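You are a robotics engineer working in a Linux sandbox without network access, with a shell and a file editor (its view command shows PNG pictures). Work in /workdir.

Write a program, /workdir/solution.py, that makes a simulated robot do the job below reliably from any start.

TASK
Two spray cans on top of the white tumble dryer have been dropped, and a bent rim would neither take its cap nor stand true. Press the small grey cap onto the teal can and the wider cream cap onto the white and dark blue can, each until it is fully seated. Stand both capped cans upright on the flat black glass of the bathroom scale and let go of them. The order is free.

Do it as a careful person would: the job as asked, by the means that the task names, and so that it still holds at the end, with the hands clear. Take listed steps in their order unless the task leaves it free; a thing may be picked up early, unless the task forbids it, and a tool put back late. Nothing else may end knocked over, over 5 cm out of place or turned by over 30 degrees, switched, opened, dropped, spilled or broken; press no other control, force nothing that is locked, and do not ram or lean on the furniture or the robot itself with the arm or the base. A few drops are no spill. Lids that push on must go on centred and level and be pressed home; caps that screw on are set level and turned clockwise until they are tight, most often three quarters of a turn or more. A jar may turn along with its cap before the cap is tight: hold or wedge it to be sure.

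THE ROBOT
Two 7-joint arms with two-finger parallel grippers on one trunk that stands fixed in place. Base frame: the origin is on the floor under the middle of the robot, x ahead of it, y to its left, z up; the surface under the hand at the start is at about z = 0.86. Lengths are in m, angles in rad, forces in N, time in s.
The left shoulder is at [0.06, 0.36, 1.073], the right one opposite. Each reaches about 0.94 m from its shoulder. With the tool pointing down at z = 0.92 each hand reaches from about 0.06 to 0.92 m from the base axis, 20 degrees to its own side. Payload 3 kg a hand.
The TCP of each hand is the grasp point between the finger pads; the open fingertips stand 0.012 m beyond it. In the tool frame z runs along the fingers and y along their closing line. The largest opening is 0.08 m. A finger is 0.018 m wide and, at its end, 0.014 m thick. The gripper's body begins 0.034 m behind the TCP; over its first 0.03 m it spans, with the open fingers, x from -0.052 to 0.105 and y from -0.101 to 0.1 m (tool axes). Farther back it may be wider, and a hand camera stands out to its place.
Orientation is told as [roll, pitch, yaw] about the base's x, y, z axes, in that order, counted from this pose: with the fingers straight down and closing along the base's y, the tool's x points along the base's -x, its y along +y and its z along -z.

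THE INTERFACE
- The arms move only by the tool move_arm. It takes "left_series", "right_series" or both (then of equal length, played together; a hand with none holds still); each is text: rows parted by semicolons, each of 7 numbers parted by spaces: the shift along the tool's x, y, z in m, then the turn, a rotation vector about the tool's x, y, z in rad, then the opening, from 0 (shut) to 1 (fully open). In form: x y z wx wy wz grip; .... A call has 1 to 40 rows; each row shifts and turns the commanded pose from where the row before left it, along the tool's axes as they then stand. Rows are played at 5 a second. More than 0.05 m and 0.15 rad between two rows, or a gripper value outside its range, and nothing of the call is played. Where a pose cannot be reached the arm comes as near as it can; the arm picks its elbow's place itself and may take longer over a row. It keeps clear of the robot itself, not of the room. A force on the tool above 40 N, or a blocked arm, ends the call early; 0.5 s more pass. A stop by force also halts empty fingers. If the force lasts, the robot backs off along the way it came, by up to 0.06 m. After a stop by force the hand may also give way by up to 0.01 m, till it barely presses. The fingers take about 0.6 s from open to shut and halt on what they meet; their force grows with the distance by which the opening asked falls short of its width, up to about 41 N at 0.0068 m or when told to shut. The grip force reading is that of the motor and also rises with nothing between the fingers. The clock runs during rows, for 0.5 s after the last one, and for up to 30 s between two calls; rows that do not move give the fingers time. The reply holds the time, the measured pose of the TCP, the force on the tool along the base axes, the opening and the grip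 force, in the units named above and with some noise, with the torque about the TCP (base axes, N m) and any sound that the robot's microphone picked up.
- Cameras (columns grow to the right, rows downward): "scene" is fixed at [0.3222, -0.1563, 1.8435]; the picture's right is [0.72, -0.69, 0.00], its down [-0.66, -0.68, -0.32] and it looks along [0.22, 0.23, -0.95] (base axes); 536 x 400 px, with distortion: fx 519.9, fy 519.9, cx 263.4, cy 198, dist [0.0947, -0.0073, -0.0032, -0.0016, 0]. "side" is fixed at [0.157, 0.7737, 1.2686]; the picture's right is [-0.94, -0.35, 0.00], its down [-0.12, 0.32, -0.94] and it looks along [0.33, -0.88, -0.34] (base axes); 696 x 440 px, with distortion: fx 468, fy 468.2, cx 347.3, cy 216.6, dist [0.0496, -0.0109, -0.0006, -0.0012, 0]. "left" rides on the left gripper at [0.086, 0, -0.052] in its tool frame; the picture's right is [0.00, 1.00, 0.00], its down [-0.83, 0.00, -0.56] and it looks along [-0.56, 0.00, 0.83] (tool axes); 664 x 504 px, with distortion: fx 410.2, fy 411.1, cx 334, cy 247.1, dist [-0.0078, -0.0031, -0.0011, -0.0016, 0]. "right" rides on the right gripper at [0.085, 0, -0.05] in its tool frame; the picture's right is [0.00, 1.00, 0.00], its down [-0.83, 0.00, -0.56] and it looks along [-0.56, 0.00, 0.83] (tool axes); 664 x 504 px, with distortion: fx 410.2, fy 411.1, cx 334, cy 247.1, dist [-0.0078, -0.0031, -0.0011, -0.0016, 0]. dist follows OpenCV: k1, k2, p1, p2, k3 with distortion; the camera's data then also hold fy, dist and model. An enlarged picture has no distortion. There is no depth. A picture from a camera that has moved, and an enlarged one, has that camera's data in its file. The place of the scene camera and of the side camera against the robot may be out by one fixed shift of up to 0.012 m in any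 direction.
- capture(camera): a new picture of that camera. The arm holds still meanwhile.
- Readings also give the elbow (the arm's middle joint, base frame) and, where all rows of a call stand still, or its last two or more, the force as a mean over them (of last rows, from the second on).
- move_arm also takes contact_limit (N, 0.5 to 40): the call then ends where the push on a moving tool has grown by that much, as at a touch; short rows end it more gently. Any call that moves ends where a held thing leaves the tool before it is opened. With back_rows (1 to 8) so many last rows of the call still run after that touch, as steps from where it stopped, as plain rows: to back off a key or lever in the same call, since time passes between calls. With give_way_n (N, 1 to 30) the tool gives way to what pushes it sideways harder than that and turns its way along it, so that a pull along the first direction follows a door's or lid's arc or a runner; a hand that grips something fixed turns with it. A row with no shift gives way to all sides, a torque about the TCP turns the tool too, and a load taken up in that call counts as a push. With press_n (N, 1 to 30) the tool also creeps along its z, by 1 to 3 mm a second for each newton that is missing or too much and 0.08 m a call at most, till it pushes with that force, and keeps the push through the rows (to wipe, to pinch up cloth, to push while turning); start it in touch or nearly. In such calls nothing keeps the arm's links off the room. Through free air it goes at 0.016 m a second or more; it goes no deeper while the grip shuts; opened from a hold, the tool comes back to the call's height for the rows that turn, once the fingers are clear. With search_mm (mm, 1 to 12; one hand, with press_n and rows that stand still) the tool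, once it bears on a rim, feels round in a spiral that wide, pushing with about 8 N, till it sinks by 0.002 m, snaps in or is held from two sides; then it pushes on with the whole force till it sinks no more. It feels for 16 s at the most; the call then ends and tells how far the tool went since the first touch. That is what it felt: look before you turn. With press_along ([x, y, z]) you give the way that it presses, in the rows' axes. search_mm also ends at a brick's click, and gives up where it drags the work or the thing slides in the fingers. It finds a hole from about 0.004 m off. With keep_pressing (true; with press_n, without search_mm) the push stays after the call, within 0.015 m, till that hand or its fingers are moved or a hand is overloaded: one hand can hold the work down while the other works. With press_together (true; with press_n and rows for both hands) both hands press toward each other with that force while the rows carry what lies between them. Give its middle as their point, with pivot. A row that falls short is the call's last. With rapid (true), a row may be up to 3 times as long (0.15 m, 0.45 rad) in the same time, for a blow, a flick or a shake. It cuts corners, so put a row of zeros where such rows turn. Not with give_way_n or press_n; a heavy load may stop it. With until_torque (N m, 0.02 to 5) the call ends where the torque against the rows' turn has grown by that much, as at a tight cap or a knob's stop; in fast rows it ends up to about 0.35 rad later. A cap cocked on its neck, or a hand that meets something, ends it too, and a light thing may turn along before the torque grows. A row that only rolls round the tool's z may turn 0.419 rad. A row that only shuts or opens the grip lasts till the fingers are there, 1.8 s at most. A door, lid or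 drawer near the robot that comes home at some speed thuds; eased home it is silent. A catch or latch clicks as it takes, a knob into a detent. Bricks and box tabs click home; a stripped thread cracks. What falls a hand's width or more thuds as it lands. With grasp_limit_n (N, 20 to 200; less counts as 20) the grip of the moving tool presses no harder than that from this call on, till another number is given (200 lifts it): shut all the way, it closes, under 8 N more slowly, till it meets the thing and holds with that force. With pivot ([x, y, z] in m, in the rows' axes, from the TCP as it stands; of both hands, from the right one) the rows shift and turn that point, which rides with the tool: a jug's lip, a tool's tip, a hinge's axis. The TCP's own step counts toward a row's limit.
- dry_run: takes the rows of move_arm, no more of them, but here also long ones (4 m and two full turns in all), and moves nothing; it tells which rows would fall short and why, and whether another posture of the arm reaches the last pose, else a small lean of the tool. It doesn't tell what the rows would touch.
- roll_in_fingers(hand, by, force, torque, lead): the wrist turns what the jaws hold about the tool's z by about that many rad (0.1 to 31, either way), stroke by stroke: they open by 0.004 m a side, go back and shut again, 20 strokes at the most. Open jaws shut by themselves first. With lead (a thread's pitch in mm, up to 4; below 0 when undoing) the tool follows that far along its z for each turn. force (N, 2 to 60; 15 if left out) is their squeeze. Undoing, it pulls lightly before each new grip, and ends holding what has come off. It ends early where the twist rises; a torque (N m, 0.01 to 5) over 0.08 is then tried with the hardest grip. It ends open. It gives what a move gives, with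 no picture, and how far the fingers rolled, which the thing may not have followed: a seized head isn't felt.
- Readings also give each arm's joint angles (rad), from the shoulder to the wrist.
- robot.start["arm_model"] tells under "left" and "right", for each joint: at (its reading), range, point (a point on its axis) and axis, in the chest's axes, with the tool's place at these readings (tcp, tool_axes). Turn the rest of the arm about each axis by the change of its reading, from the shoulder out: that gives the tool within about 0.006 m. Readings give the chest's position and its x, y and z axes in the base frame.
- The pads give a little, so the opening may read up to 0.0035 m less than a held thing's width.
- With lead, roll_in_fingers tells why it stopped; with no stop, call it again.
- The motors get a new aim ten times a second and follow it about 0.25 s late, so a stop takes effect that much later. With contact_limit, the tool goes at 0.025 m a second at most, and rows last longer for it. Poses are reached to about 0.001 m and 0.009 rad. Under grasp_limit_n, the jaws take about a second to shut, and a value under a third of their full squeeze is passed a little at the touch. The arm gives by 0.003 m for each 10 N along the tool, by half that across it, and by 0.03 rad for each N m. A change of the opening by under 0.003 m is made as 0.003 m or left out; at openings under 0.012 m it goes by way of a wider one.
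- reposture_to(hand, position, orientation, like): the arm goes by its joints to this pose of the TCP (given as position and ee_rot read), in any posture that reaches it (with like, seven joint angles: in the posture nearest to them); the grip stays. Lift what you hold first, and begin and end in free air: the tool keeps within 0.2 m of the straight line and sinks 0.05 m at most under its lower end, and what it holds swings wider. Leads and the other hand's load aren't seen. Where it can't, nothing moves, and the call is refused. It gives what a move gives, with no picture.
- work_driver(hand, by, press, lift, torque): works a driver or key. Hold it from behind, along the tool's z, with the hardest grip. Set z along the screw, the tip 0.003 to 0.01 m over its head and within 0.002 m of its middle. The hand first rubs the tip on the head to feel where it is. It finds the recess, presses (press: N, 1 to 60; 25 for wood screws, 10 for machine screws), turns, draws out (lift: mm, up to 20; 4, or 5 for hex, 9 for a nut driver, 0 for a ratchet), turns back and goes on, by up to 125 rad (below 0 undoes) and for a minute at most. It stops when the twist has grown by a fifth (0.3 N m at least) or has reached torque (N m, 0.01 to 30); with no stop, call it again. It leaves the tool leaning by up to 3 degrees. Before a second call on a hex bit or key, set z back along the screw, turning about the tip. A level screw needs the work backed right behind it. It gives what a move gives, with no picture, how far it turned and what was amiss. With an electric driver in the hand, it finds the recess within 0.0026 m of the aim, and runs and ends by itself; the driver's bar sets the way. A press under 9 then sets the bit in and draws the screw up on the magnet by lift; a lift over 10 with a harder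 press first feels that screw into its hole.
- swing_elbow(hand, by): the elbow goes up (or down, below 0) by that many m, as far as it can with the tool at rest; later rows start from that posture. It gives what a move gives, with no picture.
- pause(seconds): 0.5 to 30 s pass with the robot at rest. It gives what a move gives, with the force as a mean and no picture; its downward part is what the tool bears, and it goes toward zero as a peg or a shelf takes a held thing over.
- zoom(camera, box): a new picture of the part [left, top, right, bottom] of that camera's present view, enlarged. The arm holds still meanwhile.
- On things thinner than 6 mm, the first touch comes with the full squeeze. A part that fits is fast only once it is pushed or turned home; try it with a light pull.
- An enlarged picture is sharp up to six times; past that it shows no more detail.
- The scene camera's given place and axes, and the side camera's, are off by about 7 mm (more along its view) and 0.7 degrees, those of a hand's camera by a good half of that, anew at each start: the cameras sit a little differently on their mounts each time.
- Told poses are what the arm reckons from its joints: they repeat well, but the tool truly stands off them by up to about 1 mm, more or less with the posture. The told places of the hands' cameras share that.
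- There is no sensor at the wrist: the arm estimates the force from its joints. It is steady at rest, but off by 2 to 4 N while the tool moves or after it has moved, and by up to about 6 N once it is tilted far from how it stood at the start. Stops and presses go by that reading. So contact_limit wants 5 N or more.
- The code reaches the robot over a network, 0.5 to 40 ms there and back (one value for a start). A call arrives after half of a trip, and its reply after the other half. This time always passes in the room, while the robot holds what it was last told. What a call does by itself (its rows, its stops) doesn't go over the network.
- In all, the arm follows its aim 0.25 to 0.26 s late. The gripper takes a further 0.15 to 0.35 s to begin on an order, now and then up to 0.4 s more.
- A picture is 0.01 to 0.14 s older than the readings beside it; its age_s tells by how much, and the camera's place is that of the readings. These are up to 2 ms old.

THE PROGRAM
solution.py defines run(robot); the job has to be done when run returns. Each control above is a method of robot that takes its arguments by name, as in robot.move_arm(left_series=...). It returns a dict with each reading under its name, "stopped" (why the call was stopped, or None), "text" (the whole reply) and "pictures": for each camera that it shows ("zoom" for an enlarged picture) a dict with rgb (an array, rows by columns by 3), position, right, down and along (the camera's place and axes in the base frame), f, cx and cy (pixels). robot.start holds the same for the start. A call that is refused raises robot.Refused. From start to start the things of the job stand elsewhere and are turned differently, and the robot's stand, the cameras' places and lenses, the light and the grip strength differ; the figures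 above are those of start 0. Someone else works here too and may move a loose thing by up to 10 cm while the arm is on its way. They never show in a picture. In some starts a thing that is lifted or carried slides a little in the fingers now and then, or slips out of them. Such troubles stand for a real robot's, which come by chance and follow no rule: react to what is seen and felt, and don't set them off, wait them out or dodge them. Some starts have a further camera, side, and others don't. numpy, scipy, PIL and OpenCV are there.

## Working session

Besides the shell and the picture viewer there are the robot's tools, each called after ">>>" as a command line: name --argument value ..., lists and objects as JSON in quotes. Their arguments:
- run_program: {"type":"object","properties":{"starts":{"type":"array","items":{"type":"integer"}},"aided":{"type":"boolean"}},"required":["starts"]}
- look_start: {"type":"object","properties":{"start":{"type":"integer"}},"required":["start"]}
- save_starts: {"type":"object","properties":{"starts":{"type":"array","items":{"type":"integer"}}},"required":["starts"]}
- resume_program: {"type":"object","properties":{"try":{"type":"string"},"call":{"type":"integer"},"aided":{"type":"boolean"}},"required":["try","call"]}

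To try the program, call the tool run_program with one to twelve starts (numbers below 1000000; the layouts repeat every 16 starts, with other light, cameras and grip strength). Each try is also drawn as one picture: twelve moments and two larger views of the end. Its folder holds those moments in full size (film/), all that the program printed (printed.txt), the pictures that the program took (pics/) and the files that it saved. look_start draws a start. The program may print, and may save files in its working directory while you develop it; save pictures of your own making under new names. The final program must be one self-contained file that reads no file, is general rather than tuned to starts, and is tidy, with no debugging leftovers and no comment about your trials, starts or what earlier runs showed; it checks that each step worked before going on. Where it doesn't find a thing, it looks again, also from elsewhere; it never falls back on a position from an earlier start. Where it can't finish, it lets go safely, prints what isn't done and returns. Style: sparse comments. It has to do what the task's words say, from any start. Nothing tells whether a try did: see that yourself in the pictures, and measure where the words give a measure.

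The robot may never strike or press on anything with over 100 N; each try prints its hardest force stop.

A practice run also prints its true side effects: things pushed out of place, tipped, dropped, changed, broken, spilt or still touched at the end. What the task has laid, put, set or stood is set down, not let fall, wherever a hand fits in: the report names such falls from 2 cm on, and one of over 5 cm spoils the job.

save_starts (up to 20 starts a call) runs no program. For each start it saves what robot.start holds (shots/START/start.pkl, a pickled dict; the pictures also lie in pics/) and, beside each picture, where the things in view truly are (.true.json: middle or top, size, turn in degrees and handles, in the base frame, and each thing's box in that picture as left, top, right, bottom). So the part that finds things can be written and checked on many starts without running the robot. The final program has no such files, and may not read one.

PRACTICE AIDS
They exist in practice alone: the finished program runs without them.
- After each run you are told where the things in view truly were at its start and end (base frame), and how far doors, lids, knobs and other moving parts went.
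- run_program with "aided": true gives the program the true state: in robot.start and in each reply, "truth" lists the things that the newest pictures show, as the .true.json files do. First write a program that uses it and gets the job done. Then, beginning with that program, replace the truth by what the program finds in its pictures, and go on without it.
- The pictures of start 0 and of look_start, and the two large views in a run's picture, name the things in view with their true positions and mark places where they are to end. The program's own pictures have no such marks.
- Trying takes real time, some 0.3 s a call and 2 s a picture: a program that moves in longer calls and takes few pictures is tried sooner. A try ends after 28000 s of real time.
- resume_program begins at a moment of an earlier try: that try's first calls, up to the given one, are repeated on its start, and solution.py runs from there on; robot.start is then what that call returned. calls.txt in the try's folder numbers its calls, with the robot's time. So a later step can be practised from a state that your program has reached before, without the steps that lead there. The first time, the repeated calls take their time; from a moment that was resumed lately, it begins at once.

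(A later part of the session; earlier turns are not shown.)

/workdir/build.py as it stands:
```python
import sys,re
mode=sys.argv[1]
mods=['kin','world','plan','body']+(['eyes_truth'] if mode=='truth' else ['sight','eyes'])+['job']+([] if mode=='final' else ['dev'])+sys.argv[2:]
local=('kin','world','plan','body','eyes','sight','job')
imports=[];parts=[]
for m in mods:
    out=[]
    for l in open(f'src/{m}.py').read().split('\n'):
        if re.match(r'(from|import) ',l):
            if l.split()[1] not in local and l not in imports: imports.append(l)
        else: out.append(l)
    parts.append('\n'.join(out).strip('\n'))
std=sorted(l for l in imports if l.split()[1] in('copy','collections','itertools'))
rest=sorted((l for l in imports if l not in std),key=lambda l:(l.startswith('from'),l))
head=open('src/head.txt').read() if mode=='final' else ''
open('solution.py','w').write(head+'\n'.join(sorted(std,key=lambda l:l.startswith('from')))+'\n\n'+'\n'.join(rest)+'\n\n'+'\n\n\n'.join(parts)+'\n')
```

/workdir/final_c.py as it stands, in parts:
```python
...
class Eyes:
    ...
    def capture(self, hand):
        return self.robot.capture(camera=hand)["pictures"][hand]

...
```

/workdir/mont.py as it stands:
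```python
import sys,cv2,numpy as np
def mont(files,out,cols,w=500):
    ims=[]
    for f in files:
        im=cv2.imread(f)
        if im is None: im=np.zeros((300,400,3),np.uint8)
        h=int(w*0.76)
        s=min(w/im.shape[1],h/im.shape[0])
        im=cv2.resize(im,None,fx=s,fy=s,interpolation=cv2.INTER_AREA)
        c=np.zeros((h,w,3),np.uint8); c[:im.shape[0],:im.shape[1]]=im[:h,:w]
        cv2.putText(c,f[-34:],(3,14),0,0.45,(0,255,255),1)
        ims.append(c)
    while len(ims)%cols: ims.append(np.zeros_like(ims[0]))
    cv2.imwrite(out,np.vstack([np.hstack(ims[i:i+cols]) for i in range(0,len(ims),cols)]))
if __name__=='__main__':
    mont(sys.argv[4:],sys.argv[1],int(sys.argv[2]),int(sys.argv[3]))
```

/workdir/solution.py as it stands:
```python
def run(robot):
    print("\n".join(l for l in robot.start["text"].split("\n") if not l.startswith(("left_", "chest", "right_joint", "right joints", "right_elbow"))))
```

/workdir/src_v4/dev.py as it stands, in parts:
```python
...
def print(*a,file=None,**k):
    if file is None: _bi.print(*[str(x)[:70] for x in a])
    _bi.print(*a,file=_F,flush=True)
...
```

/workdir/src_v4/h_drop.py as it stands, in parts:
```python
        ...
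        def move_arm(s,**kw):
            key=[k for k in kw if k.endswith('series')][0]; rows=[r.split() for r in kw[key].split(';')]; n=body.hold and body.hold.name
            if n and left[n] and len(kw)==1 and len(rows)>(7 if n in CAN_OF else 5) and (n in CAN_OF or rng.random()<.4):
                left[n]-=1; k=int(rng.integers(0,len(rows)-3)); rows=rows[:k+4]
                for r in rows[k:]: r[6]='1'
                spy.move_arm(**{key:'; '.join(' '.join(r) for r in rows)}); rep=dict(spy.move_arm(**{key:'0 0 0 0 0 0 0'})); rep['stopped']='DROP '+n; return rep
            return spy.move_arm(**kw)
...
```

View /workdir/m.png

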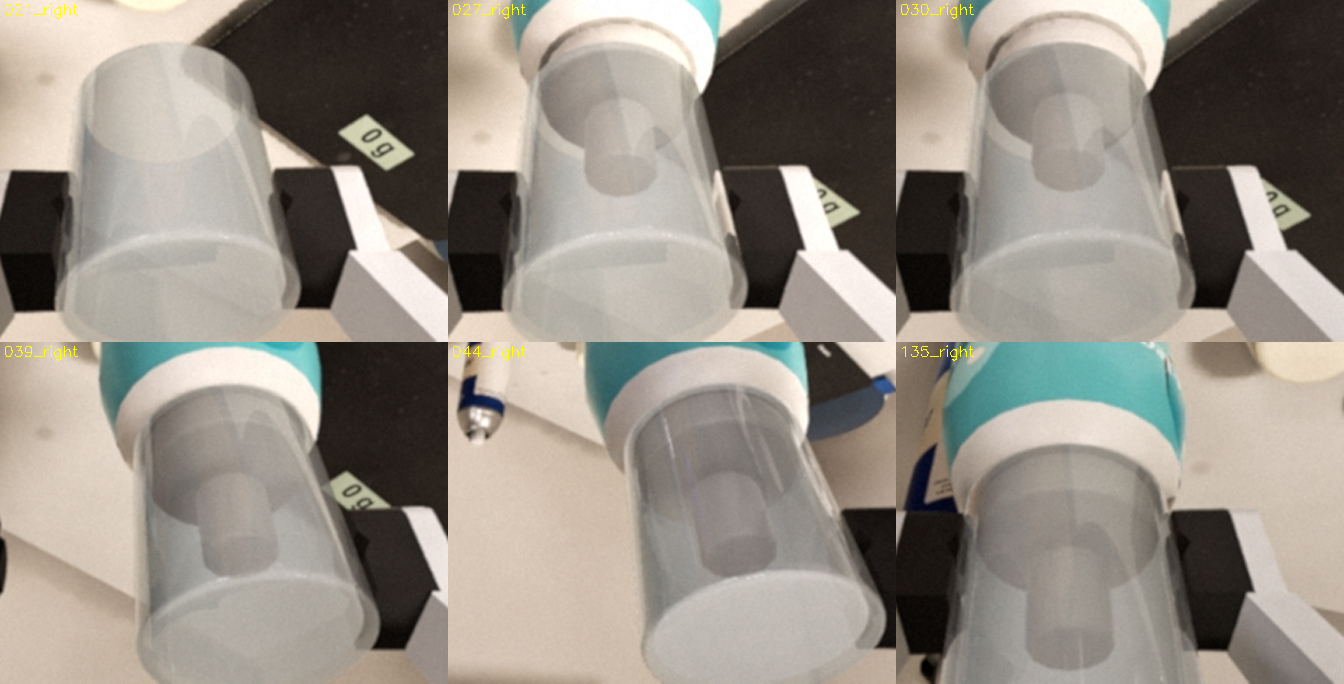

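```bash
cd /workdir && cat > t8.py <<'E'
import numpy as np
def run(robot):
    def show(tag, r):
        t = {x["name"]: x for x in robot.capture(camera="right")["truth"]}.get("air freshener bottle")
        print(tag, r["right_position"], r["right_force"], r["right_finger_gap"], (r["stopped"] or "")[:40], "can", t and (t["centre"], t["tilt"]))
    def rows(n, z, g, y=0, wz=0): return "; ".join([f"0 {y} {z} 0 0 {wz} {g}"] * n)
    g = 0.775
    def down(g): show("down", robot.move_arm(right_series=rows(35, 0.002, g), contact_limit=6))
    def up(g): show("up", robot.move_arm(right_series=rows(5, -0.011, g)))
    MODE
E
sed 's/    MODE/    down(g); show("shut", robot.move_arm(right_series=rows(1,0,0))); show("open", robot.move_arm(right_series=rows(1,0,g))); up(g)\n    down(g); show("p12", robot.move_arm(right_series=rows(5,0,g), press_n=12)); show("p3", robot.move_arm(right_series=rows(5,0,g), press_n=3)); up(g)/' t8.py > solution.py; tail -3 solution.py
```

```text
    def up(g): show("up", robot.move_arm(right_series=rows(5, -0.011, g)))
    down(g); show("shut", robot.move_arm(right_series=rows(1,0,0))); show("open", robot.move_arm(right_series=rows(1,0,g))); up(g)
    down(g); show("p12", robot.move_arm(right_series=rows(5,0,g), press_n=12)); show("p3", robot.move_arm(right_series=rows(5,0,g), press_n=3)); up(g)
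```

>>> resume_program --try "033_start1028" --call 31 --aided true

```text
start 1028: the program ran to its end; ended at 80 s after 16 calls; force stops 0; side effects: air freshener/cap is still touched; picture: runs/037_start1028/film.png
truly, at the start (base frame, m): air freshener bottle middle [0.633, -0.048, 0.94], turned -23.0 degrees; bathroom scale pan top [0.593, 0.24, 0.874], turned 90.0 degrees; air freshener can middle [0.778, -0.119, 0.947], turned 37.0 degrees; air freshener nozzle middle [0.633, -0.048, 1.041], slid to -0.0 (shut 0.0, open 0.004); ironing press lid middle [0.772, -0.6, 1.165], turned to 61.7 degrees (shut 0.0, open 62.0); linen napkin middle [0.696, -0.596, 0.971], its own corners [[0.811, -0.725, 0.971], [0.82, -0.491, 0.972], [0.598, -0.476, 0.971], [0.588, -0.711, 0.972]], 100% lying open; bathroom scale middle [0.611, 0.24, 0.862], turned 90.0 degrees; air freshener cap middle [0.52, -0.12, 0.87], turned 90.0 degrees; laundry tongs middle [0.41, -0.424, 0.875], turned 90.0 degrees; ironing press middle [0.73, -0.6, 0.945], turned -90.0 degrees; lid middle [0.711, 0.01, 0.876], turned 90.0 degrees
truly, at the end (base frame, m): air freshener bottle middle [0.626, -0.04, 0.994], turned -23.0 degrees; bathroom scale pan top [0.593, 0.24, 0.874], turned 90.0 degrees; air freshener can middle [0.778, -0.119, 0.947], turned 37.0 degrees; air freshener cap middle [0.624, -0.038, 1.097], turned 72.0 degrees; air freshener nozzle middle [0.624, -0.038, 1.094], slid to -0.0 (shut 0.0, open 0.004); lid middle [0.711, 0.01, 0.876], turned 90.0 degrees; bathroom scale middle [0.611, 0.24, 0.862], turned 90.0 degrees; tumble dryer power button middle [0.394, -0.04, 0.76], slid to -0.0 (shut 0.0, open 0.002); tumble dryer start button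 middle [0.394, -0.145, 0.76], slid to -0.0 (shut 0.0, open 0.002); hand wash bottle middle [0.858, -0.073, 1.495], turned -82.0 degrees; tumble dryer program dial middle [0.386, 0.115, 0.776], turned to -0.0 degrees (shut 0.0, open 315.0)
truly, parts that move: air freshener nozzle slides from 0 (shut) to 4 (open) mm: -0 at the start, -0 to -0 on the way, -0 at the end; ironing press lid turns from 0 (shut) to 62 (open) degrees: 61.7 at the start, 61.7 to 61.7 on the way, 61.7 at the end; tumble dryer power button slides from 0 (shut) to 2 (open) mm: -0 at the start, -0 to -0 on the way, -0 at the end; tumble dryer start button slides from 0 (shut) to 2 (open) mm: -0 at the start, -0 to -0 on the way, -0 at the end; tumble dryer program dial turns from 0 (shut) to 315 (open) degrees: -0 at the start, -0 to -0 on the way, -0 at the end
down [0.6331, -0.0461, 1.0549] [-0.1, -1.9, 0.0] 0.0619 stopped in row 28 (right hand): the forc can ([0.628, -0.041, 0.941], 3)
shut [0.633, -0.0462, 1.0548] [0.2, -2.0, -0.2] 0.0368  can ([0.636, -0.05, 0.941], 2)
open [0.6331, -0.0462, 1.0549] [0.5, -1.7, -0.2] 0.0619  can ([0.628, -0.041, 0.941], 3)
up [0.6319, -0.0459, 1.1097] [0.2, -1.4, -2.7] 0.0619  can ([0.627, -0.04, 0.996], 2)
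down [0.6324, -0.0459, 1.0553] [-0.7, -0.7, 0.6] 0.0619 stopped in row 31 (right hand): the forc can ([0.627, -0.04, 0.941], 2)
p12 [0.6331, -0.0463, 1.0549] [-1.4, -1.6, 11.9] 0.0619  can ([0.627, -0.04, 0.941], 2)
p3 [0.6329, -0.0461, 1.0551] [-1.0, -1.2, 4.7] 0.0619  can ([0.627, -0.04, 0.941], 2)
up [0.6321, -0.0463, 1.1078] [-1.3, -0.3, -3.3] 0.0619  can ([0.626, -0.04, 0.994], 2)
```

```bash
cd /workdir && P=runs/033_start1028/pics; python mont.py m.png 3 430 $P/116_right.png $P/120_right.png $P/121_left.png $P/125_right.png $P/126_left.png $P/129_right.png $P/130_left.png $P/135_right.png $P/142_right.png
```

```text
(no output)
```

View /workdir/m.png

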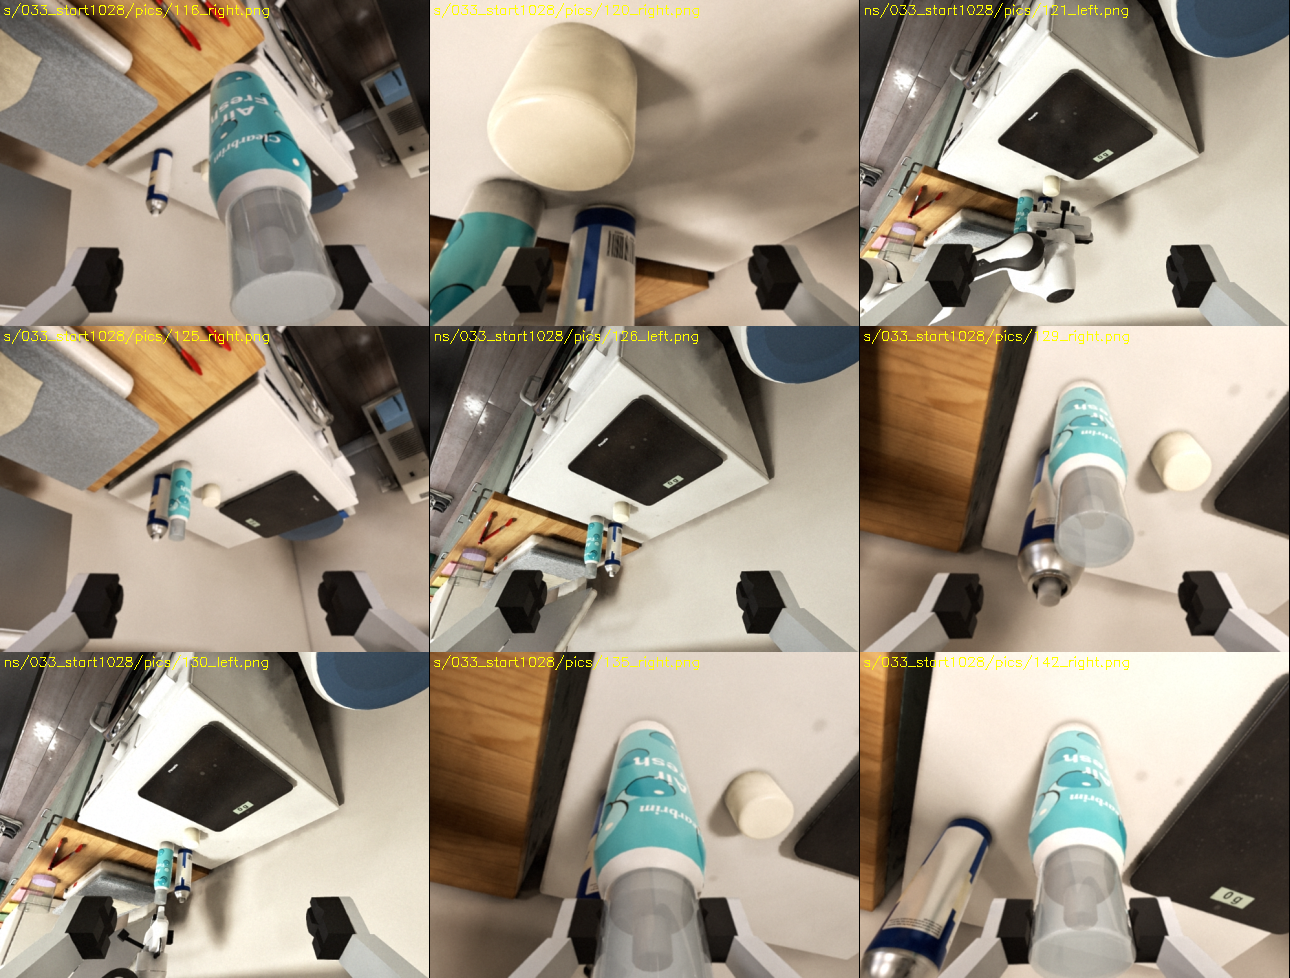

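```bash
cd /workdir && sed 's/    MODE/    show("start", robot.start); print(robot.start["text"][-60:]); show("open", robot.move_arm(right_series=rows(1,0,g), grasp_limit_n=45)); show("up", robot.move_arm(right_series="; ".join(f"0 0 {-z} 0 0 0 {g}" for z in (.0046,.0092,.01375,.01375,.0092,.0046))))/' t8.py > solution.py; tail -1 solution.py
```

```text
    show("start", robot.start); print(robot.start["text"][-60:]); show("open", robot.move_arm(right_series=rows(1,0,g), grasp_limit_n=45)); show("up", robot.move_arm(right_series="; ".join(f"0 0 {-z} 0 0 0 {g}" for z in (.0046,.0092,.01375,.01375,.0092,.0046))))
```

>>> resume_program --try "033_start1028" --call 28 --aided true

```text
start 1028: the program ran to its end; ended at 57 s after 5 calls; force stops 0; side effects: air freshener/cap is still touched; picture: runs/038_start1028/film.png
truly, at the start (base frame, m): air freshener bottle middle [0.633, -0.048, 0.94], turned -23.0 degrees; bathroom scale pan top [0.593, 0.24, 0.874], turned 90.0 degrees; air freshener can middle [0.778, -0.119, 0.947], turned 37.0 degrees; air freshener nozzle middle [0.633, -0.048, 1.041], slid to -0.0 (shut 0.0, open 0.004); ironing press lid middle [0.772, -0.6, 1.165], turned to 61.7 degrees (shut 0.0, open 62.0); linen napkin middle [0.696, -0.596, 0.971], its own corners [[0.811, -0.725, 0.971], [0.82, -0.491, 0.972], [0.598, -0.476, 0.971], [0.588, -0.711, 0.972]], 100% lying open; bathroom scale middle [0.611, 0.24, 0.862], turned 90.0 degrees; air freshener cap middle [0.52, -0.12, 0.87], turned 90.0 degrees; laundry tongs middle [0.41, -0.424, 0.875], turned 90.0 degrees; ironing press middle [0.73, -0.6, 0.945], turned -90.0 degrees; lid middle [0.711, 0.01, 0.876], turned 90.0 degrees
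truly, at the end (base frame, m): air freshener bottle middle [0.627, -0.041, 0.987], turned -23.0 degrees; bathroom scale pan top [0.593, 0.24, 0.874], turned 90.0 degrees; air freshener can middle [0.778, -0.119, 0.947], turned 37.0 degrees; air freshener cap middle [0.624, -0.038, 1.089], turned 73.0 degrees; air freshener nozzle middle [0.624, -0.038, 1.087], slid to -0.0 (shut 0.0, open 0.004); lid middle [0.711, 0.01, 0.876], turned 90.0 degrees; bathroom scale middle [0.611, 0.24, 0.862], turned 90.0 degrees; tumble dryer power button middle [0.394, -0.04, 0.76], slid to -0.0 (shut 0.0, open 0.002); tumble dryer start button middle [0.394, -0.145, 0.76], slid to -0.0 (shut 0.0, open 0.002); tumble dryer program dial middle [0.386, 0.115, 0.776], turned to -0.0 degrees (shut 0.0, open 315.0); hand wash bottle middle [0.858, -0.073, 1.495], turned -82.0 degrees
truly, parts that move: air freshener nozzle slides from 0 (shut) to 4 (open) mm: -0 at the start, -0 to -0 on the way, -0 at the end; ironing press lid turns from 0 (shut) to 62 (open) degrees: 61.7 at the start, 61.7 to 61.7 on the way, 61.7 at the end; tumble dryer start button slides from 0 (shut) to 2 (open) mm: -0 at the start, -0 to -0 on the way, -0 at the end; tumble dryer power button slides from 0 (shut) to 2 (open) mm: -0 at the start, -0 to -0 on the way, -0 at the end; tumble dryer program dial turns from 0 (shut) to 315 (open) degrees: -0 at the start, -0 to -0 on the way, -0 at the end; tumble dryer water tank slides from 0 (shut) to 200 (open) mm: 0 at the start, 0 to 0 on the way, 0 at the end
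start [0.6329, -0.0458, 1.0541] [-2.7, -2.8, 14.1] 0.0368  can ([0.634, -0.047, 0.94], 0)
, 0.0004], [0.0, 1.0, 0.0], [-0.0004, 0.0, 1.0]]
heard: snap
open [0.6335, -0.0468, 1.0544] [-0.1, -1.3, 3.5] 0.0619  can ([0.629, -0.042, 0.941], 3)
up [0.6319, -0.0468, 1.1003] [0.4, -1.0, -3.2] 0.0619  can ([0.627, -0.041, 0.987], 3)
```

```bash
cd /workdir && sed 's/    MODE/    down(g); show("p12", robot.move_arm(right_series=rows(3,0,g), press_n=12)); show("tw", robot.move_arm(right_series=rows(6,0,g,wz=0.06), press_n=12)); show("tw", robot.move_arm(right_series=rows(6,0,g,wz=-0.06), press_n=12)); show("p3", robot.move_arm(right_series=rows(5,0,g), press_n=4)); up(g)\n    down(g); show("p20", robot.move_arm(right_series=rows(5,0,g), press_n=20)); show("p30", robot.move_arm(right_series=rows(5,0,g), press_n=30)); show("p3", robot.move_arm(right_series=rows(5,0,g), press_n=4)); up(g)/' t8.py > solution.py
```

```text
(no output)
```

>>> resume_program --try "033_start1028" --call 31 --aided true

```text
start 1028: the program ran to its end; ended at 85 s after 22 calls; force stops 0; side effects: air freshener/cap is still touched; picture: runs/039_start1028/film.png
truly, at the start (base frame, m): air freshener bottle middle [0.633, -0.048, 0.94], turned -23.0 degrees; bathroom scale pan top [0.593, 0.24, 0.874], turned 90.0 degrees; air freshener can middle [0.778, -0.119, 0.947], turned 37.0 degrees; air freshener nozzle middle [0.633, -0.048, 1.041], slid to -0.0 (shut 0.0, open 0.004); ironing press lid middle [0.772, -0.6, 1.165], turned to 61.7 degrees (shut 0.0, open 62.0); linen napkin middle [0.696, -0.596, 0.971], its own corners [[0.811, -0.725, 0.971], [0.82, -0.491, 0.972], [0.598, -0.476, 0.971], [0.588, -0.711, 0.972]], 100% lying open; bathroom scale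 middle [0.611, 0.24, 0.862], turned 90.0 degrees; air freshener cap middle [0.52, -0.12, 0.87], turned 90.0 degrees; laundry tongs middle [0.41, -0.424, 0.875], turned 90.0 degrees; ironing press middle [0.73, -0.6, 0.945], turned -90.0 degrees; lid middle [0.711, 0.01, 0.876], turned 90.0 degrees
truly, at the end (base frame, m): air freshener bottle middle [0.627, -0.04, 0.993], turned -22.0 degrees; bathroom scale pan top [0.593, 0.24, 0.874], turned 90.0 degrees; air freshener can middle [0.778, -0.119, 0.947], turned 37.0 degrees; air freshener cap middle [0.624, -0.038, 1.095], turned 72.0 degrees; air freshener nozzle middle [0.624, -0.038, 1.093], slid to -0.0 (shut 0.0, open 0.004); lid middle [0.711, 0.01, 0.876], turned 90.0 degrees; bathroom scale middle [0.611, 0.24, 0.862], turned 90.0 degrees; tumble dryer power button middle [0.394, -0.04, 0.76], slid to -0.0 (shut 0.0, open 0.002); tumble dryer start button middle [0.394, -0.145, 0.76], slid to -0.0 (shut 0.0, open 0.002); hand wash bottle middle [0.858, -0.073, 1.495], turned -82.0 degrees; tumble dryer program dial middle [0.386, 0.115, 0.776], turned to -0.0 degrees (shut 0.0, open 315.0)
truly, parts that move: air freshener nozzle slides from 0 (shut) to 4 (open) mm: -0 at the start, -0 to -0 on the way, -0 at the end; ironing press lid turns from 0 (shut) to 62 (open) degrees: 61.7 at the start, 61.7 to 61.7 on the way, 61.7 at the end; tumble dryer power button slides from 0 (shut) to 2 (open) mm: -0 at the start, -0 to -0 on the way, -0 at the end; tumble dryer start button slides from 0 (shut) to 2 (open) mm: -0 at the start, -0 to -0 on the way, -0 at the end; tumble dryer program dial turns from 0 (shut) to 315 (open) degrees: -0 at the start, -0 to -0 on the way, -0 at the end
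down [0.6331, -0.0461, 1.0549] [-0.1, -1.9, 0.0] 0.0619 stopped in row 28 (right hand): the forc can ([0.628, -0.041, 0.941], 3)
p12 [0.6329, -0.0456, 1.0547] [-0.9, -2.6, 11.2] 0.0619  can ([0.628, -0.041, 0.941], 3)
tw [0.6322, -0.0454, 1.0547] [-2.3, -3.4, 11.3] 0.0619  can ([0.629, -0.039, 0.941], 3)
tw [0.6336, -0.0446, 1.0549] [0.9, 0.2, 10.6] 0.0619  can ([0.63, -0.037, 0.941], 3)
p3 [0.6334, -0.0448, 1.055] [1.3, 1.0, 4.3] 0.0619  can ([0.63, -0.038, 0.941], 3)
up [0.632, -0.0463, 1.106] [-0.2, -2.0, -3.9] 0.0619  can ([0.627, -0.041, 0.992], 3)
down [0.6329, -0.046, 1.0551] [-0.3, -0.6, 0.7] 0.0619 stopped in row 29 (right hand): the forc can ([0.628, -0.041, 0.941], 2)
p20 [0.6329, -0.046, 1.0546] [-0.9, -1.7, 19.1] 0.0619  can ([0.628, -0.041, 0.941], 2)
p30 [0.6331, -0.0456, 1.0543] [-2.5, -3.7, 30.4] 0.0619  can ([0.628, -0.04, 0.941], 2)
p3 [0.6332, -0.0461, 1.0549] [-1.2, -1.8, 4.8] 0.0619  can ([0.628, -0.041, 0.941], 2)
up [0.6322, -0.046, 1.1068] [-0.1, -1.0, -2.2] 0.0619  can ([0.627, -0.04, 0.993], 2)
```

```bash
cd /workdir && sed 's/    MODE/    def tilt(n,wx,wy): return "; ".join([f"0 0 0 {wx} {wy} 0 {g}"]*n)\n    down(g); show("p", robot.move_arm(right_series=rows(3,0,g), press_n=8))\n    for n,w in ((5,.05),(10,-.05),(5,.05)): show("pitch", robot.move_arm(right_series=tilt(n,0,w)))\n    up(g)/' t8.py > solution.py; tail -4 solution.py
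```

```text
    def tilt(n,wx,wy): return "; ".join([f"0 0 0 {wx} {wy} 0 {g}"]*n)
    down(g); show("p", robot.move_arm(right_series=rows(3,0,g), press_n=8))
    for n,w in ((5,.05),(10,-.05),(5,.05)): show("pitch", robot.move_arm(right_series=tilt(n,0,w)))
    up(g)
```

>>> resume_program --try "033_start1028" --call 31 --aided true

```text
start 1028: the program ran to its end; ended at 73 s after 12 calls; force stops 0; side effects: air freshener/cap is still touched; picture: runs/040_start1028/film.png
truly, at the start (base frame, m): air freshener bottle middle [0.633, -0.048, 0.94], turned -23.0 degrees; bathroom scale pan top [0.593, 0.24, 0.874], turned 90.0 degrees; air freshener can middle [0.778, -0.119, 0.947], turned 37.0 degrees; air freshener nozzle middle [0.633, -0.048, 1.041], slid to -0.0 (shut 0.0, open 0.004); ironing press lid middle [0.772, -0.6, 1.165], turned to 61.7 degrees (shut 0.0, open 62.0); linen napkin middle [0.696, -0.596, 0.971], its own corners [[0.811, -0.725, 0.971], [0.82, -0.491, 0.972], [0.598, -0.476, 0.971], [0.588, -0.711, 0.972]], 100% lying open; bathroom scale middle [0.611, 0.24, 0.862], turned 90.0 degrees; air freshener cap middle [0.52, -0.12, 0.87], turned 90.0 degrees; laundry tongs middle [0.41, -0.424, 0.875], turned 90.0 degrees; ironing press middle [0.73, -0.6, 0.945], turned -90.0 degrees; lid middle [0.711, 0.01, 0.876], turned 90.0 degrees
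truly, at the end (base frame, m): air freshener bottle middle [0.627, -0.04, 0.99], turned -22.0 degrees; bathroom scale pan top [0.593, 0.24, 0.874], turned 90.0 degrees; air freshener can middle [0.778, -0.119, 0.947], turned 37.0 degrees; air freshener cap middle [0.624, -0.037, 1.093], turned 73.0 degrees; air freshener nozzle middle [0.624, -0.037, 1.091], slid to -0.0 (shut 0.0, open 0.004); lid middle [0.716, 0.015, 0.876], turned 91.0 degrees; bathroom scale middle [0.611, 0.24, 0.862], turned 90.0 degrees; tumble dryer power button middle [0.394, -0.04, 0.76], slid to -0.0 (shut 0.0, open 0.002); tumble dryer start button middle [0.394, -0.145, 0.76], slid to -0.0 (shut 0.0, open 0.002); tumble dryer program dial middle [0.386, 0.115, 0.776], turned to -0.0 degrees (shut 0.0, open 315.0); hand wash bottle middle [0.858, -0.073, 1.495], turned -82.0 degrees
truly, parts that move: air freshener nozzle slides from 0 (shut) to 4 (open) mm: -0 at the start, -0 to -0 on the way, -0 at the end; ironing press lid turns from 0 (shut) to 62 (open) degrees: 61.7 at the start, 61.7 to 61.7 on the way, 61.7 at the end; tumble dryer power button slides from 0 (shut) to 2 (open) mm: -0 at the start, -0 to -0 on the way, -0 at the end; tumble dryer start button slides from 0 (shut) to 2 (open) mm: -0 at the start, -0 to -0 on the way, -0 at the end; tumble dryer program dial turns from 0 (shut) to 315 (open) degrees: -0 at the start, -0 to -0 on the way, -0 at the end
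down [0.6331, -0.0461, 1.0549] [-0.1, -1.9, 0.0] 0.0619 stopped in row 28 (right hand): the forc can ([0.628, -0.041, 0.941], 3)
p [0.633, -0.0458, 1.0547] [-0.7, -2.4, 8.0] 0.0619  can ([0.628, -0.041, 0.941], 3)
pitch [0.6324, -0.0454, 1.0533] [0.0, -0.9, 4.8] 0.0619  can ([0.611, -0.062, 0.943], 14)
pitch [0.6326, -0.0465, 1.0522] [-0.4, -1.0, 2.4] 0.0619  can ([0.652, -0.026, 0.943], 15)
pitch [0.6328, -0.0454, 1.0546] [0.4, -1.6, 6.3] 0.0619  can ([0.634, -0.044, 0.942], 6)
up [0.6319, -0.0457, 1.1043] [0.3, -1.7, -3.2] 0.0619  can ([0.627, -0.04, 0.99], 3)
```

```bash
cd /workdir && ls && python build.py final && md5sum solution.py final_c.py && wc -l solution.py
```

```text
a.txt
b.txt
base.py
build.py
cal0.py
cal1.py
cal2.py
col0.py
col1.py
data.py
e.py
ed.py
ev1.py
ev10.py
ev11.py
ev12.py
ev13.py
ev14.py
ev15.py
ev16.py
ev2.py
ev3.py
ev4.py
ev5.py
ev6.py
ev7.py
ev8.py
ev9.py
final_a.py
final_b.py
final_c.py
grid.py
lay.py
lay2.py
ld.py
m.png
m2.png
m_left.png
m_right.png
m_scene.png
m_side.png
mont.py
o1.pkl
o2.pkl
ov.py
ov2.py
pads.npy
pics
prof.pkl
prof.py
rep.py
rp.py
runs
shots
slides.py
sm.pkl
smp.py
solution.py
src
src_v1
src_v2
src_v3
src_v4
start0
t1.py
t2.py
t3.py
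t4.py
t5.py
t6.py
t7.py
t8.py
tab.py
tr.sh
v1.py
v2.py
v3.py
v4.py
v5.py
v6.py
v7.py
v8.py
v9.py
c4ec4ba098a321081c011f809829c2f1  solution.py
c4ec4ba098a321081c011f809829c2f1  final_c.py
1734 solution.py
```

```bash
cd /workdir && cat src/job.py
```

```text
from body import *
from eyes import *

CAMERA, CAMERA_AXIS = np.array([0.086, 0, -0.052]), np.array([-0.56, 0, 0.83])
LOOKOUTS = [("right", (0.42, -0.1, 1.28, 0.3, -0.1)), ("left", (0.42, 0.3, 1.28, -0.3, -0.1)),
            ("right", (0.45, -0.25, 1.25, 1.4, 0)), ("left", (0.55, 0.45, 1.25, -1.5, 0.1))]
# Where a cap that lands on its can's collar is tried next: (way round, distance).
SEARCH = [(0, 0)] + [(k * np.pi / 3 + 150 * reach, reach) for reach in (0.0018, 0.0035) for k in range(6)]


def viewpoints(pose, target, most, hold=None):
    """Poses within that distance of the given one, best first for a clear look at the target."""
    shifts = (grid((most, most / 3), (most * 2 / 3, most / 3), (most / 3, most / 3)) + most / 3 * UP) @ turn(pose[3] * UP).T
    rays = target - pose[:3] - shifts - tool_axes(pose) @ CAMERA
    ways, slant = unit(rays) @ tool_axes(pose), np.arccos(-unit(rays)[:, 2])
    balls = finger_balls(2 * radius_of(hold.name) if hold else 0.08)
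    if hold:
        balls = np.r_[balls, [(*(hold.foot + h * hold.axis), radius_of(hold.name)) for h in (0.01, height_of(hold.name) - 0.01)]]
    toward = balls[:, :3] - CAMERA
    apart = (np.arccos(ways @ unit(toward).T) - 1.2 * balls[:, 3] / np.linalg.norm(toward, axis=1)).min(1)
    faults = (np.arccos(ways @ CAMERA_AXIS / 1.01) - 0.33, 0.18 - apart, 0.4 * (np.abs(slant - 0.55) - 0.3),
              np.linalg.norm(rays, axis=1) - 0.17)
    cost = np.maximum(faults, 0).sum(0) + 0.7 * np.linalg.norm(shifts, axis=1)
    return [shifted(pose, shift) for shift in shifts[np.argsort(cost)[[0, 1, 2, 4, 7, 12, 20]]]] + [pose]


def pose_for(hold, goal, near):
    """The pose close to the given one that brings the held thing to the goal."""
    ahead = heading(near[3])
    lean = np.arctan2(-hold.axis[0], -hold.axis[2]) - np.arctan2(goal.axis @ ahead, goal.axis[2])
    pose = np.r_[0, 0, 0, near[3], (lean + np.pi) % (2 * np.pi) - np.pi]
    return shifted(pose, goal.foot - tool_axes(pose) @ hold.foot)


class Job:
    """Caps both cans and stands them on the scale, with one hand at work at a time."""

    def __init__(self, robot):
        self.robot, self.world = robot, World()
        self.planner, self.body = Planner(robot.start), Body(robot)
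        self.eyes = Eyes(robot, self.body, self.planner.arms, self.world)
        self.step, self.setbacks, self.upturned = None, 0, False
        self.pressed, self.dropped = set(), set()

    def way(self, goals, **outline):
        """The corners of a clear path to the first of the goals that has one, or None."""
        body, planner = self.body, self.planner
        state = self.world, body.hand, body.joints(body.hand)
        for goal in goals:
            if body.hold:
                way = planner.carry(*state, body.hold, body.pose[body.hand], goal)
            else:
                way = planner.travel(*state, body.pose[body.hand], goal, **outline)
            if way:
                return way[0]
        return None

    def travel(self, goals, **outline):
        way = self.way(goals, **outline)
        if way is None:
            raise Trouble("no clear path")
        self.body.move(self.body.hand, way[1:], 0.025 if self.body.hold else 0.035)

    def clear(self, corners, **outline):
        body = self.body
        path = [body.pose[body.hand], *corners]
        return self.planner.route(self.world, body.hand, body.joints(body.hand), [path], count=12, **outline)

    def rise(self, height, pace=0.015):
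        self.body.move(self.body.hand, [shifted(self.body.pose[self.body.hand], height * UP)], pace, trust=1)

    def park(self):
        body, hand = self.body, self.body.hand
        if hand:
            pose, park = body.pose[hand], self.planner.park[hand]
            way = self.way([park])
            if way is None:
                way = [pose, shifted(pose, max(0, DRYER_HEIGHT + 0.28 - pose[2]) * UP), self.planner.hub[hand], park]
            body.move(hand, way[1:], 0.025 if body.hold else 0.035)
            body.hand = hand if body.hold else None

    def look_over(self):
        """With both arms parked, finds everything afresh; what is unclear is looked at from elsewhere."""
        world, body = self.world, self.body
        for name in self.eyes.doubted:
            world.places.pop(name, None)
        unclear = self.eyes.survey([name for name in SHAPES if CAN_OF.get(name) not in world.capped
                                    and not (body.hold and body.hold.name == name)])
        for hand, pose in LOOKOUTS:
            if unclear:
                body.move(hand, [np.array(pose)])
                unclear = self.eyes.survey(unclear)
                body.move(hand, [self.planner.park[hand]])

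    def begin(self):
        for hand in HANDS:
            pose, park = self.body.pose[hand], self.planner.park[hand]
            self.body.opening[hand] = 0.08
            self.body.move(hand, [np.r_[min(pose[0], 0.42), pose[1], max(pose[2], 1.22), pose[3:]], park], 0.04)

    def holds(self, name):
        width = 2 * radius_of(CAP_OF[name] if name in self.world.capped else name)
        return -0.009 < self.body.gap(self.body.hand) - width < 0.003

    def held(self):
        return held_place(self.body.hold, *self.body.measured(self.body.hand))

    def take(self, step):
        world, body, hand, name = self.world, self.body, step.hand, step.name
        hold, opening = hold_of(world, name, step.grip), opening_for(name)
        hover = shifted(step.pick, 0.06 * UP)
        high = shifted(step.pick, max(0, DRYER_HEIGHT + 0.235 - step.pick[2]) * UP)
        body.opening[hand] = 0.08
        if min(high[2], body.pose[hand][2]) > hover[2] + 0.05:
            self.travel([high, shifted(high, -0.04 * UP), hover], opening=opening)
            self.eyes.check(hand)
        self.travel(viewpoints(hover, step.pick[:3], 0.03), opening=opening)
        self.eyes.check(hand, name)
        place, pick = world.places[name], step.pick.copy()
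        if place.lying:
            pick[3] += (np.arctan2(place.axis[1], place.axis[0]) - pick[3] + np.pi / 2) % np.pi - np.pi / 2
        pick = pose_for(hold, place, pick)
        if not self.clear([shifted(pick, 0.05 * UP), pick], opening=opening, skip=(name, *world.under(name, place))):
            raise Trouble(f"no room to take the {name}")
        body.opening[hand] = opening
        body.move(hand, [shifted(pick, 0.05 * UP), shifted(pick, 0.036 * UP)], 0.015)
        self.eyes.doubted.add(name)
        if body.feel(hand, pick, 0.005, 8):
            raise Trouble(f"touched something on the way down to the {name}")
        body.fingers(hand, 0)
        if not self.holds(name):
            raise Trouble(f"the fingers missed the {name}")
        self.eyes.doubted.discard(name)
        position, axes = body.measured(hand)
        body.hold = Hold(name, (place.foot - position) @ axes * (1, 0, 1), hold.axis)
        del world.places[name]
        if not world.under(name, place):
            self.rise(CARRY_GAP, 0.005)

    def let_go(self):
        body = self.body
        body.fingers(body.hand, opening_for(body.hold.name))
        body.hold = None
        self.rise(0.055)

    def set_down(self):
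        world, body, hand, name = self.world, self.body, self.body.hand, self.body.hold.name
        if 0.8 < self.held().axis[2] < 0.996:
            body.move(hand, [pose_for(body.hold, Place(self.held().at(0.006)), body.pose[hand])], 0.005)
        place = self.held()
        lowest = min(place.foot[2], place.at(world.height(name))[2]) - place.lying * radius_of(name)
        drop = lowest - world.floor(place.foot)
        touched = drop > 0.025 and body.feel(hand, shifted(body.pose[hand], (0.02 - drop) * UP), 0.005)
        if not touched and not body.feel(hand, shifted(body.pose[hand], -0.055 * UP), 0.0015, 5):
            raise Trouble(f"the {name} did not come to rest")
        world.places[name] = self.held().reversed(name) if self.upturned else self.held()
        self.eyes.ends[name] = 3 * world.places[name].axis
        self.let_go()

    def slid(self):
        """Looks whether the held thing has slid in the fingers, and if so follows it; gives how far it sank."""
        body, before = self.body, self.held()
        hold = self.eyes.held()
        if hold and (abs((hold.foot - body.hold.foot) @ hold.axis) > 0.0035 or hold.axis @ body.hold.axis < 0.998):
            body.hold = hold
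        return before.foot[2] - self.held().foot[2]

    def shift(self, step):
        """Carries the held thing to its goal, a can in short stages just above the tops, and sets it down."""
        body, hand, name = self.body, step.hand, step.name
        sunk = self.slid()
        way = self.way([shifted(pose_for(body.hold, step.goal, step.put), CARRY_GAP * UP)])
        if way is None:
            raise Trouble(f"no clear path with the {name}")
        if name in CAP_OF:
            lift = 0
            for stage in np.array_split(resample(way, 60), int(path_length(way).sum() / 0.07) + 1):
                if sunk + lift > 0.006 and self.may_stand():
                    raise Trouble(f"the {name} slid in the fingers")
                body.move(hand, stage + (0, 0, lift, 0, 0), 0.014)
                lift += self.slid()
        else:
            body.move(hand, way[1:], 0.025)
            self.slid()
        self.eyes.check(hand)
        self.set_down()
        self.eyes.check(hand, name)

    def may_stand(self):
        name, place = self.body.hold.name, self.held()
        return place.upright and place.foot[2] < DRYER_HEIGHT + 0.07 and self.world.bears(name, place.foot)

    def approach(self, step, can):
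        """Measures the can and the held cap in one picture, and brings the cap just above the nozzle."""
        world, body, hand = self.world, self.body, step.hand
        self.travel(viewpoints(hover_for(world, step), world.places[can].at(0.18), 0.09, body.hold))
        body.hold = self.eyes.held(self.eyes.check(hand, can)) or body.hold
        seat = pose_for(body.hold, Place(world.places[can].at(SEAT[can])), step.put)
        above = shifted(seat, (height_of(can) - SEAT[can] + 0.022) * UP)
        if not self.clear([above, seat], hold=body.hold, skip=(can,)):
            raise Trouble(f"no room over the {can}")
        body.move(hand, [above], 0.015)
        body.move(hand, [shifted(above, -0.008 * UP)], 0.008, trust=0.6)

    def lower(self, step, can):
        """Lowers the cap till it bears on its seat; where it lands on the collar, it is tried a little aside."""
        body, hand, goal = self.body, step.hand, Place(self.world.places[can].at(SEAT[can]))
        for angle, reach in SEARCH:
            aim = shifted(pose_for(body.hold, goal, step.put), reach * heading(step.put[3] + angle))
            if reach:
                lifted = shifted(body.pose[hand], 0.006 * UP)
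                body.move(hand, [lifted, np.r_[aim[:2], lifted[2], aim[3:]]], 0.005)
            if not body.feel(hand, shifted(aim, -0.004 * UP)) and not body.feel(hand, shifted(aim, -0.02 * UP)):
                self.eyes.doubted.add(can)
                raise Trouble(f"the {step.name} did not meet the {can}")
            if self.held().foot[2] > goal.foot[2] + 0.004:
                self.slid()
            short = self.held().foot[2] - goal.foot[2]
            if short < 0.004:
                return
            if short > 0.017:
                self.upturned = step.name in self.dropped
                break
        raise Trouble(f"the {step.name} does not go on")

    def cap(self, step):
        world, body, hand, can = self.world, self.body, step.hand, CAN_OF[step.name]
        if np.linalg.norm(self.held().foot - world.places[can].at(SEAT[can])) > 0.015:
            self.approach(step, can)
        body.heard = ""
        self.lower(step, can)
        for force in (14, 22, 30):
            if "snap" not in body.heard:
                body.press(hand, force)
        if "snap" not in body.heard:
            body.feel(hand, shifted(body.pose[hand], -0.008 * UP), 0.0005, 12)
        # The push outlasts its call, so it is eased off before the fingers open.
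        body.press(hand, 5)
        snapped, place = "snap" in body.heard, self.held()
        if snapped:
            world.capped.add(can)
        else:
            world.places[step.name] = place
        self.let_go()
        view = self.eyes.check(hand, can)
        if not snapped and can in self.pressed and abs(self.eyes.cap_gap(view, can)) < 0.0025:
            world.capped.add(can)
            del world.places[step.name]
        elif not snapped:
            self.pressed.add(can)
            raise Trouble(f"the {step.name} did not snap home")

    def advance(self):
        """Does the next step; tells whether there was one."""
        world, body, planner = self.world, self.body, self.planner
        if world.dryer is None:
            return False
        if body.hold:
            step = planner.onward(world, self.step, body.hold, body.joints(body.hand), body.pose[body.hand],
                                  self.setbacks > 1 or self.upturned)
        else:
            step = planner.next_step(world, {hand: body.joints(hand) for hand in HANDS}, body.pose)
        if step is None:
            return False
        if step.hand != body.hand:
            self.park()
        self.step, body.hand = step, step.hand
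        if not body.hold:
            self.setbacks, self.upturned = 0, False
            self.take(step)
        if world.under(step.name, step.goal):
            self.cap(step)
        else:
            self.shift(step)
        self.step = None
        return True

    def recover(self):
        """Gets the working hand out of whatever went wrong, and looks where everything is."""
        world, body, hand = self.world, self.body, self.body.hand
        body.wait(1)
        if hand and body.joints(hand)[3] < STRETCHED - 0.1:
            body.bend(hand)
        if body.hold and not self.holds(body.hold.name):
            name, below = body.hold.name, self.held().foot * (1, 1, 0)
            world.places[name] = Place(below + world.floor(below) * UP)
            self.eyes.doubted.add(name)
            self.dropped.add(name)
            self.eyes.ends[name], body.hold = np.zeros(3), None
        if body.hold and body.hold.name in CAP_OF:
            self.slid()
            if not self.may_stand():
                return
            self.set_down()
        if hand and not body.hold and body.opening[hand] == 0 and body.gap(hand) > 0.004:
            body.fingers(hand, min(0.08, body.gap(hand) + 0.02))
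        if hand and body.pose[hand][2] < DRYER_HEIGHT + 0.23:
            body.glide(hand, [shifted(body.pose[hand], 0.05 * UP)], 0.015)
        if hand and not body.hold:
            body.opening[hand] = 0.08
        self.park()
        self.look_over()

    def work(self):
        self.begin()
        unsure, rounds = True, 0
        while rounds < (45 if self.body.hold else 40):
            rounds += 1
            try:
                if unsure:
                    self.recover()
                idle = not self.advance()
                if idle and unsure:
                    break
                unsure = idle
            except (Trouble, self.robot.Refused) as trouble:
                print("Setback:", trouble)
                self.planner.failed += [self.step] if self.step else []
                self.setbacks, unsure = self.setbacks + 1, True
        self.finish()

    def finish(self):
        """Puts back whatever is still held, parks, and tells what is not done."""
        world, body = self.world, self.body
        try:
            if body.hold:
                if not self.may_stand():
                    self.travel([shifted(self.step.pick, CARRY_GAP * UP)])
                self.set_down()
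            self.park()
        except (Trouble, self.robot.Refused) as trouble:
            print("Setback:", trouble)
        for can, cap in CAP_OF.items():
            if can not in world.capped:
                print(f"Not done: the {cap} is not on the {can}.")
            if can not in world.places or not world.on_glass(can):
                print(f"Not done: the {can} does not stand on the scale.")


def run(robot):
    Job(robot).work()
```

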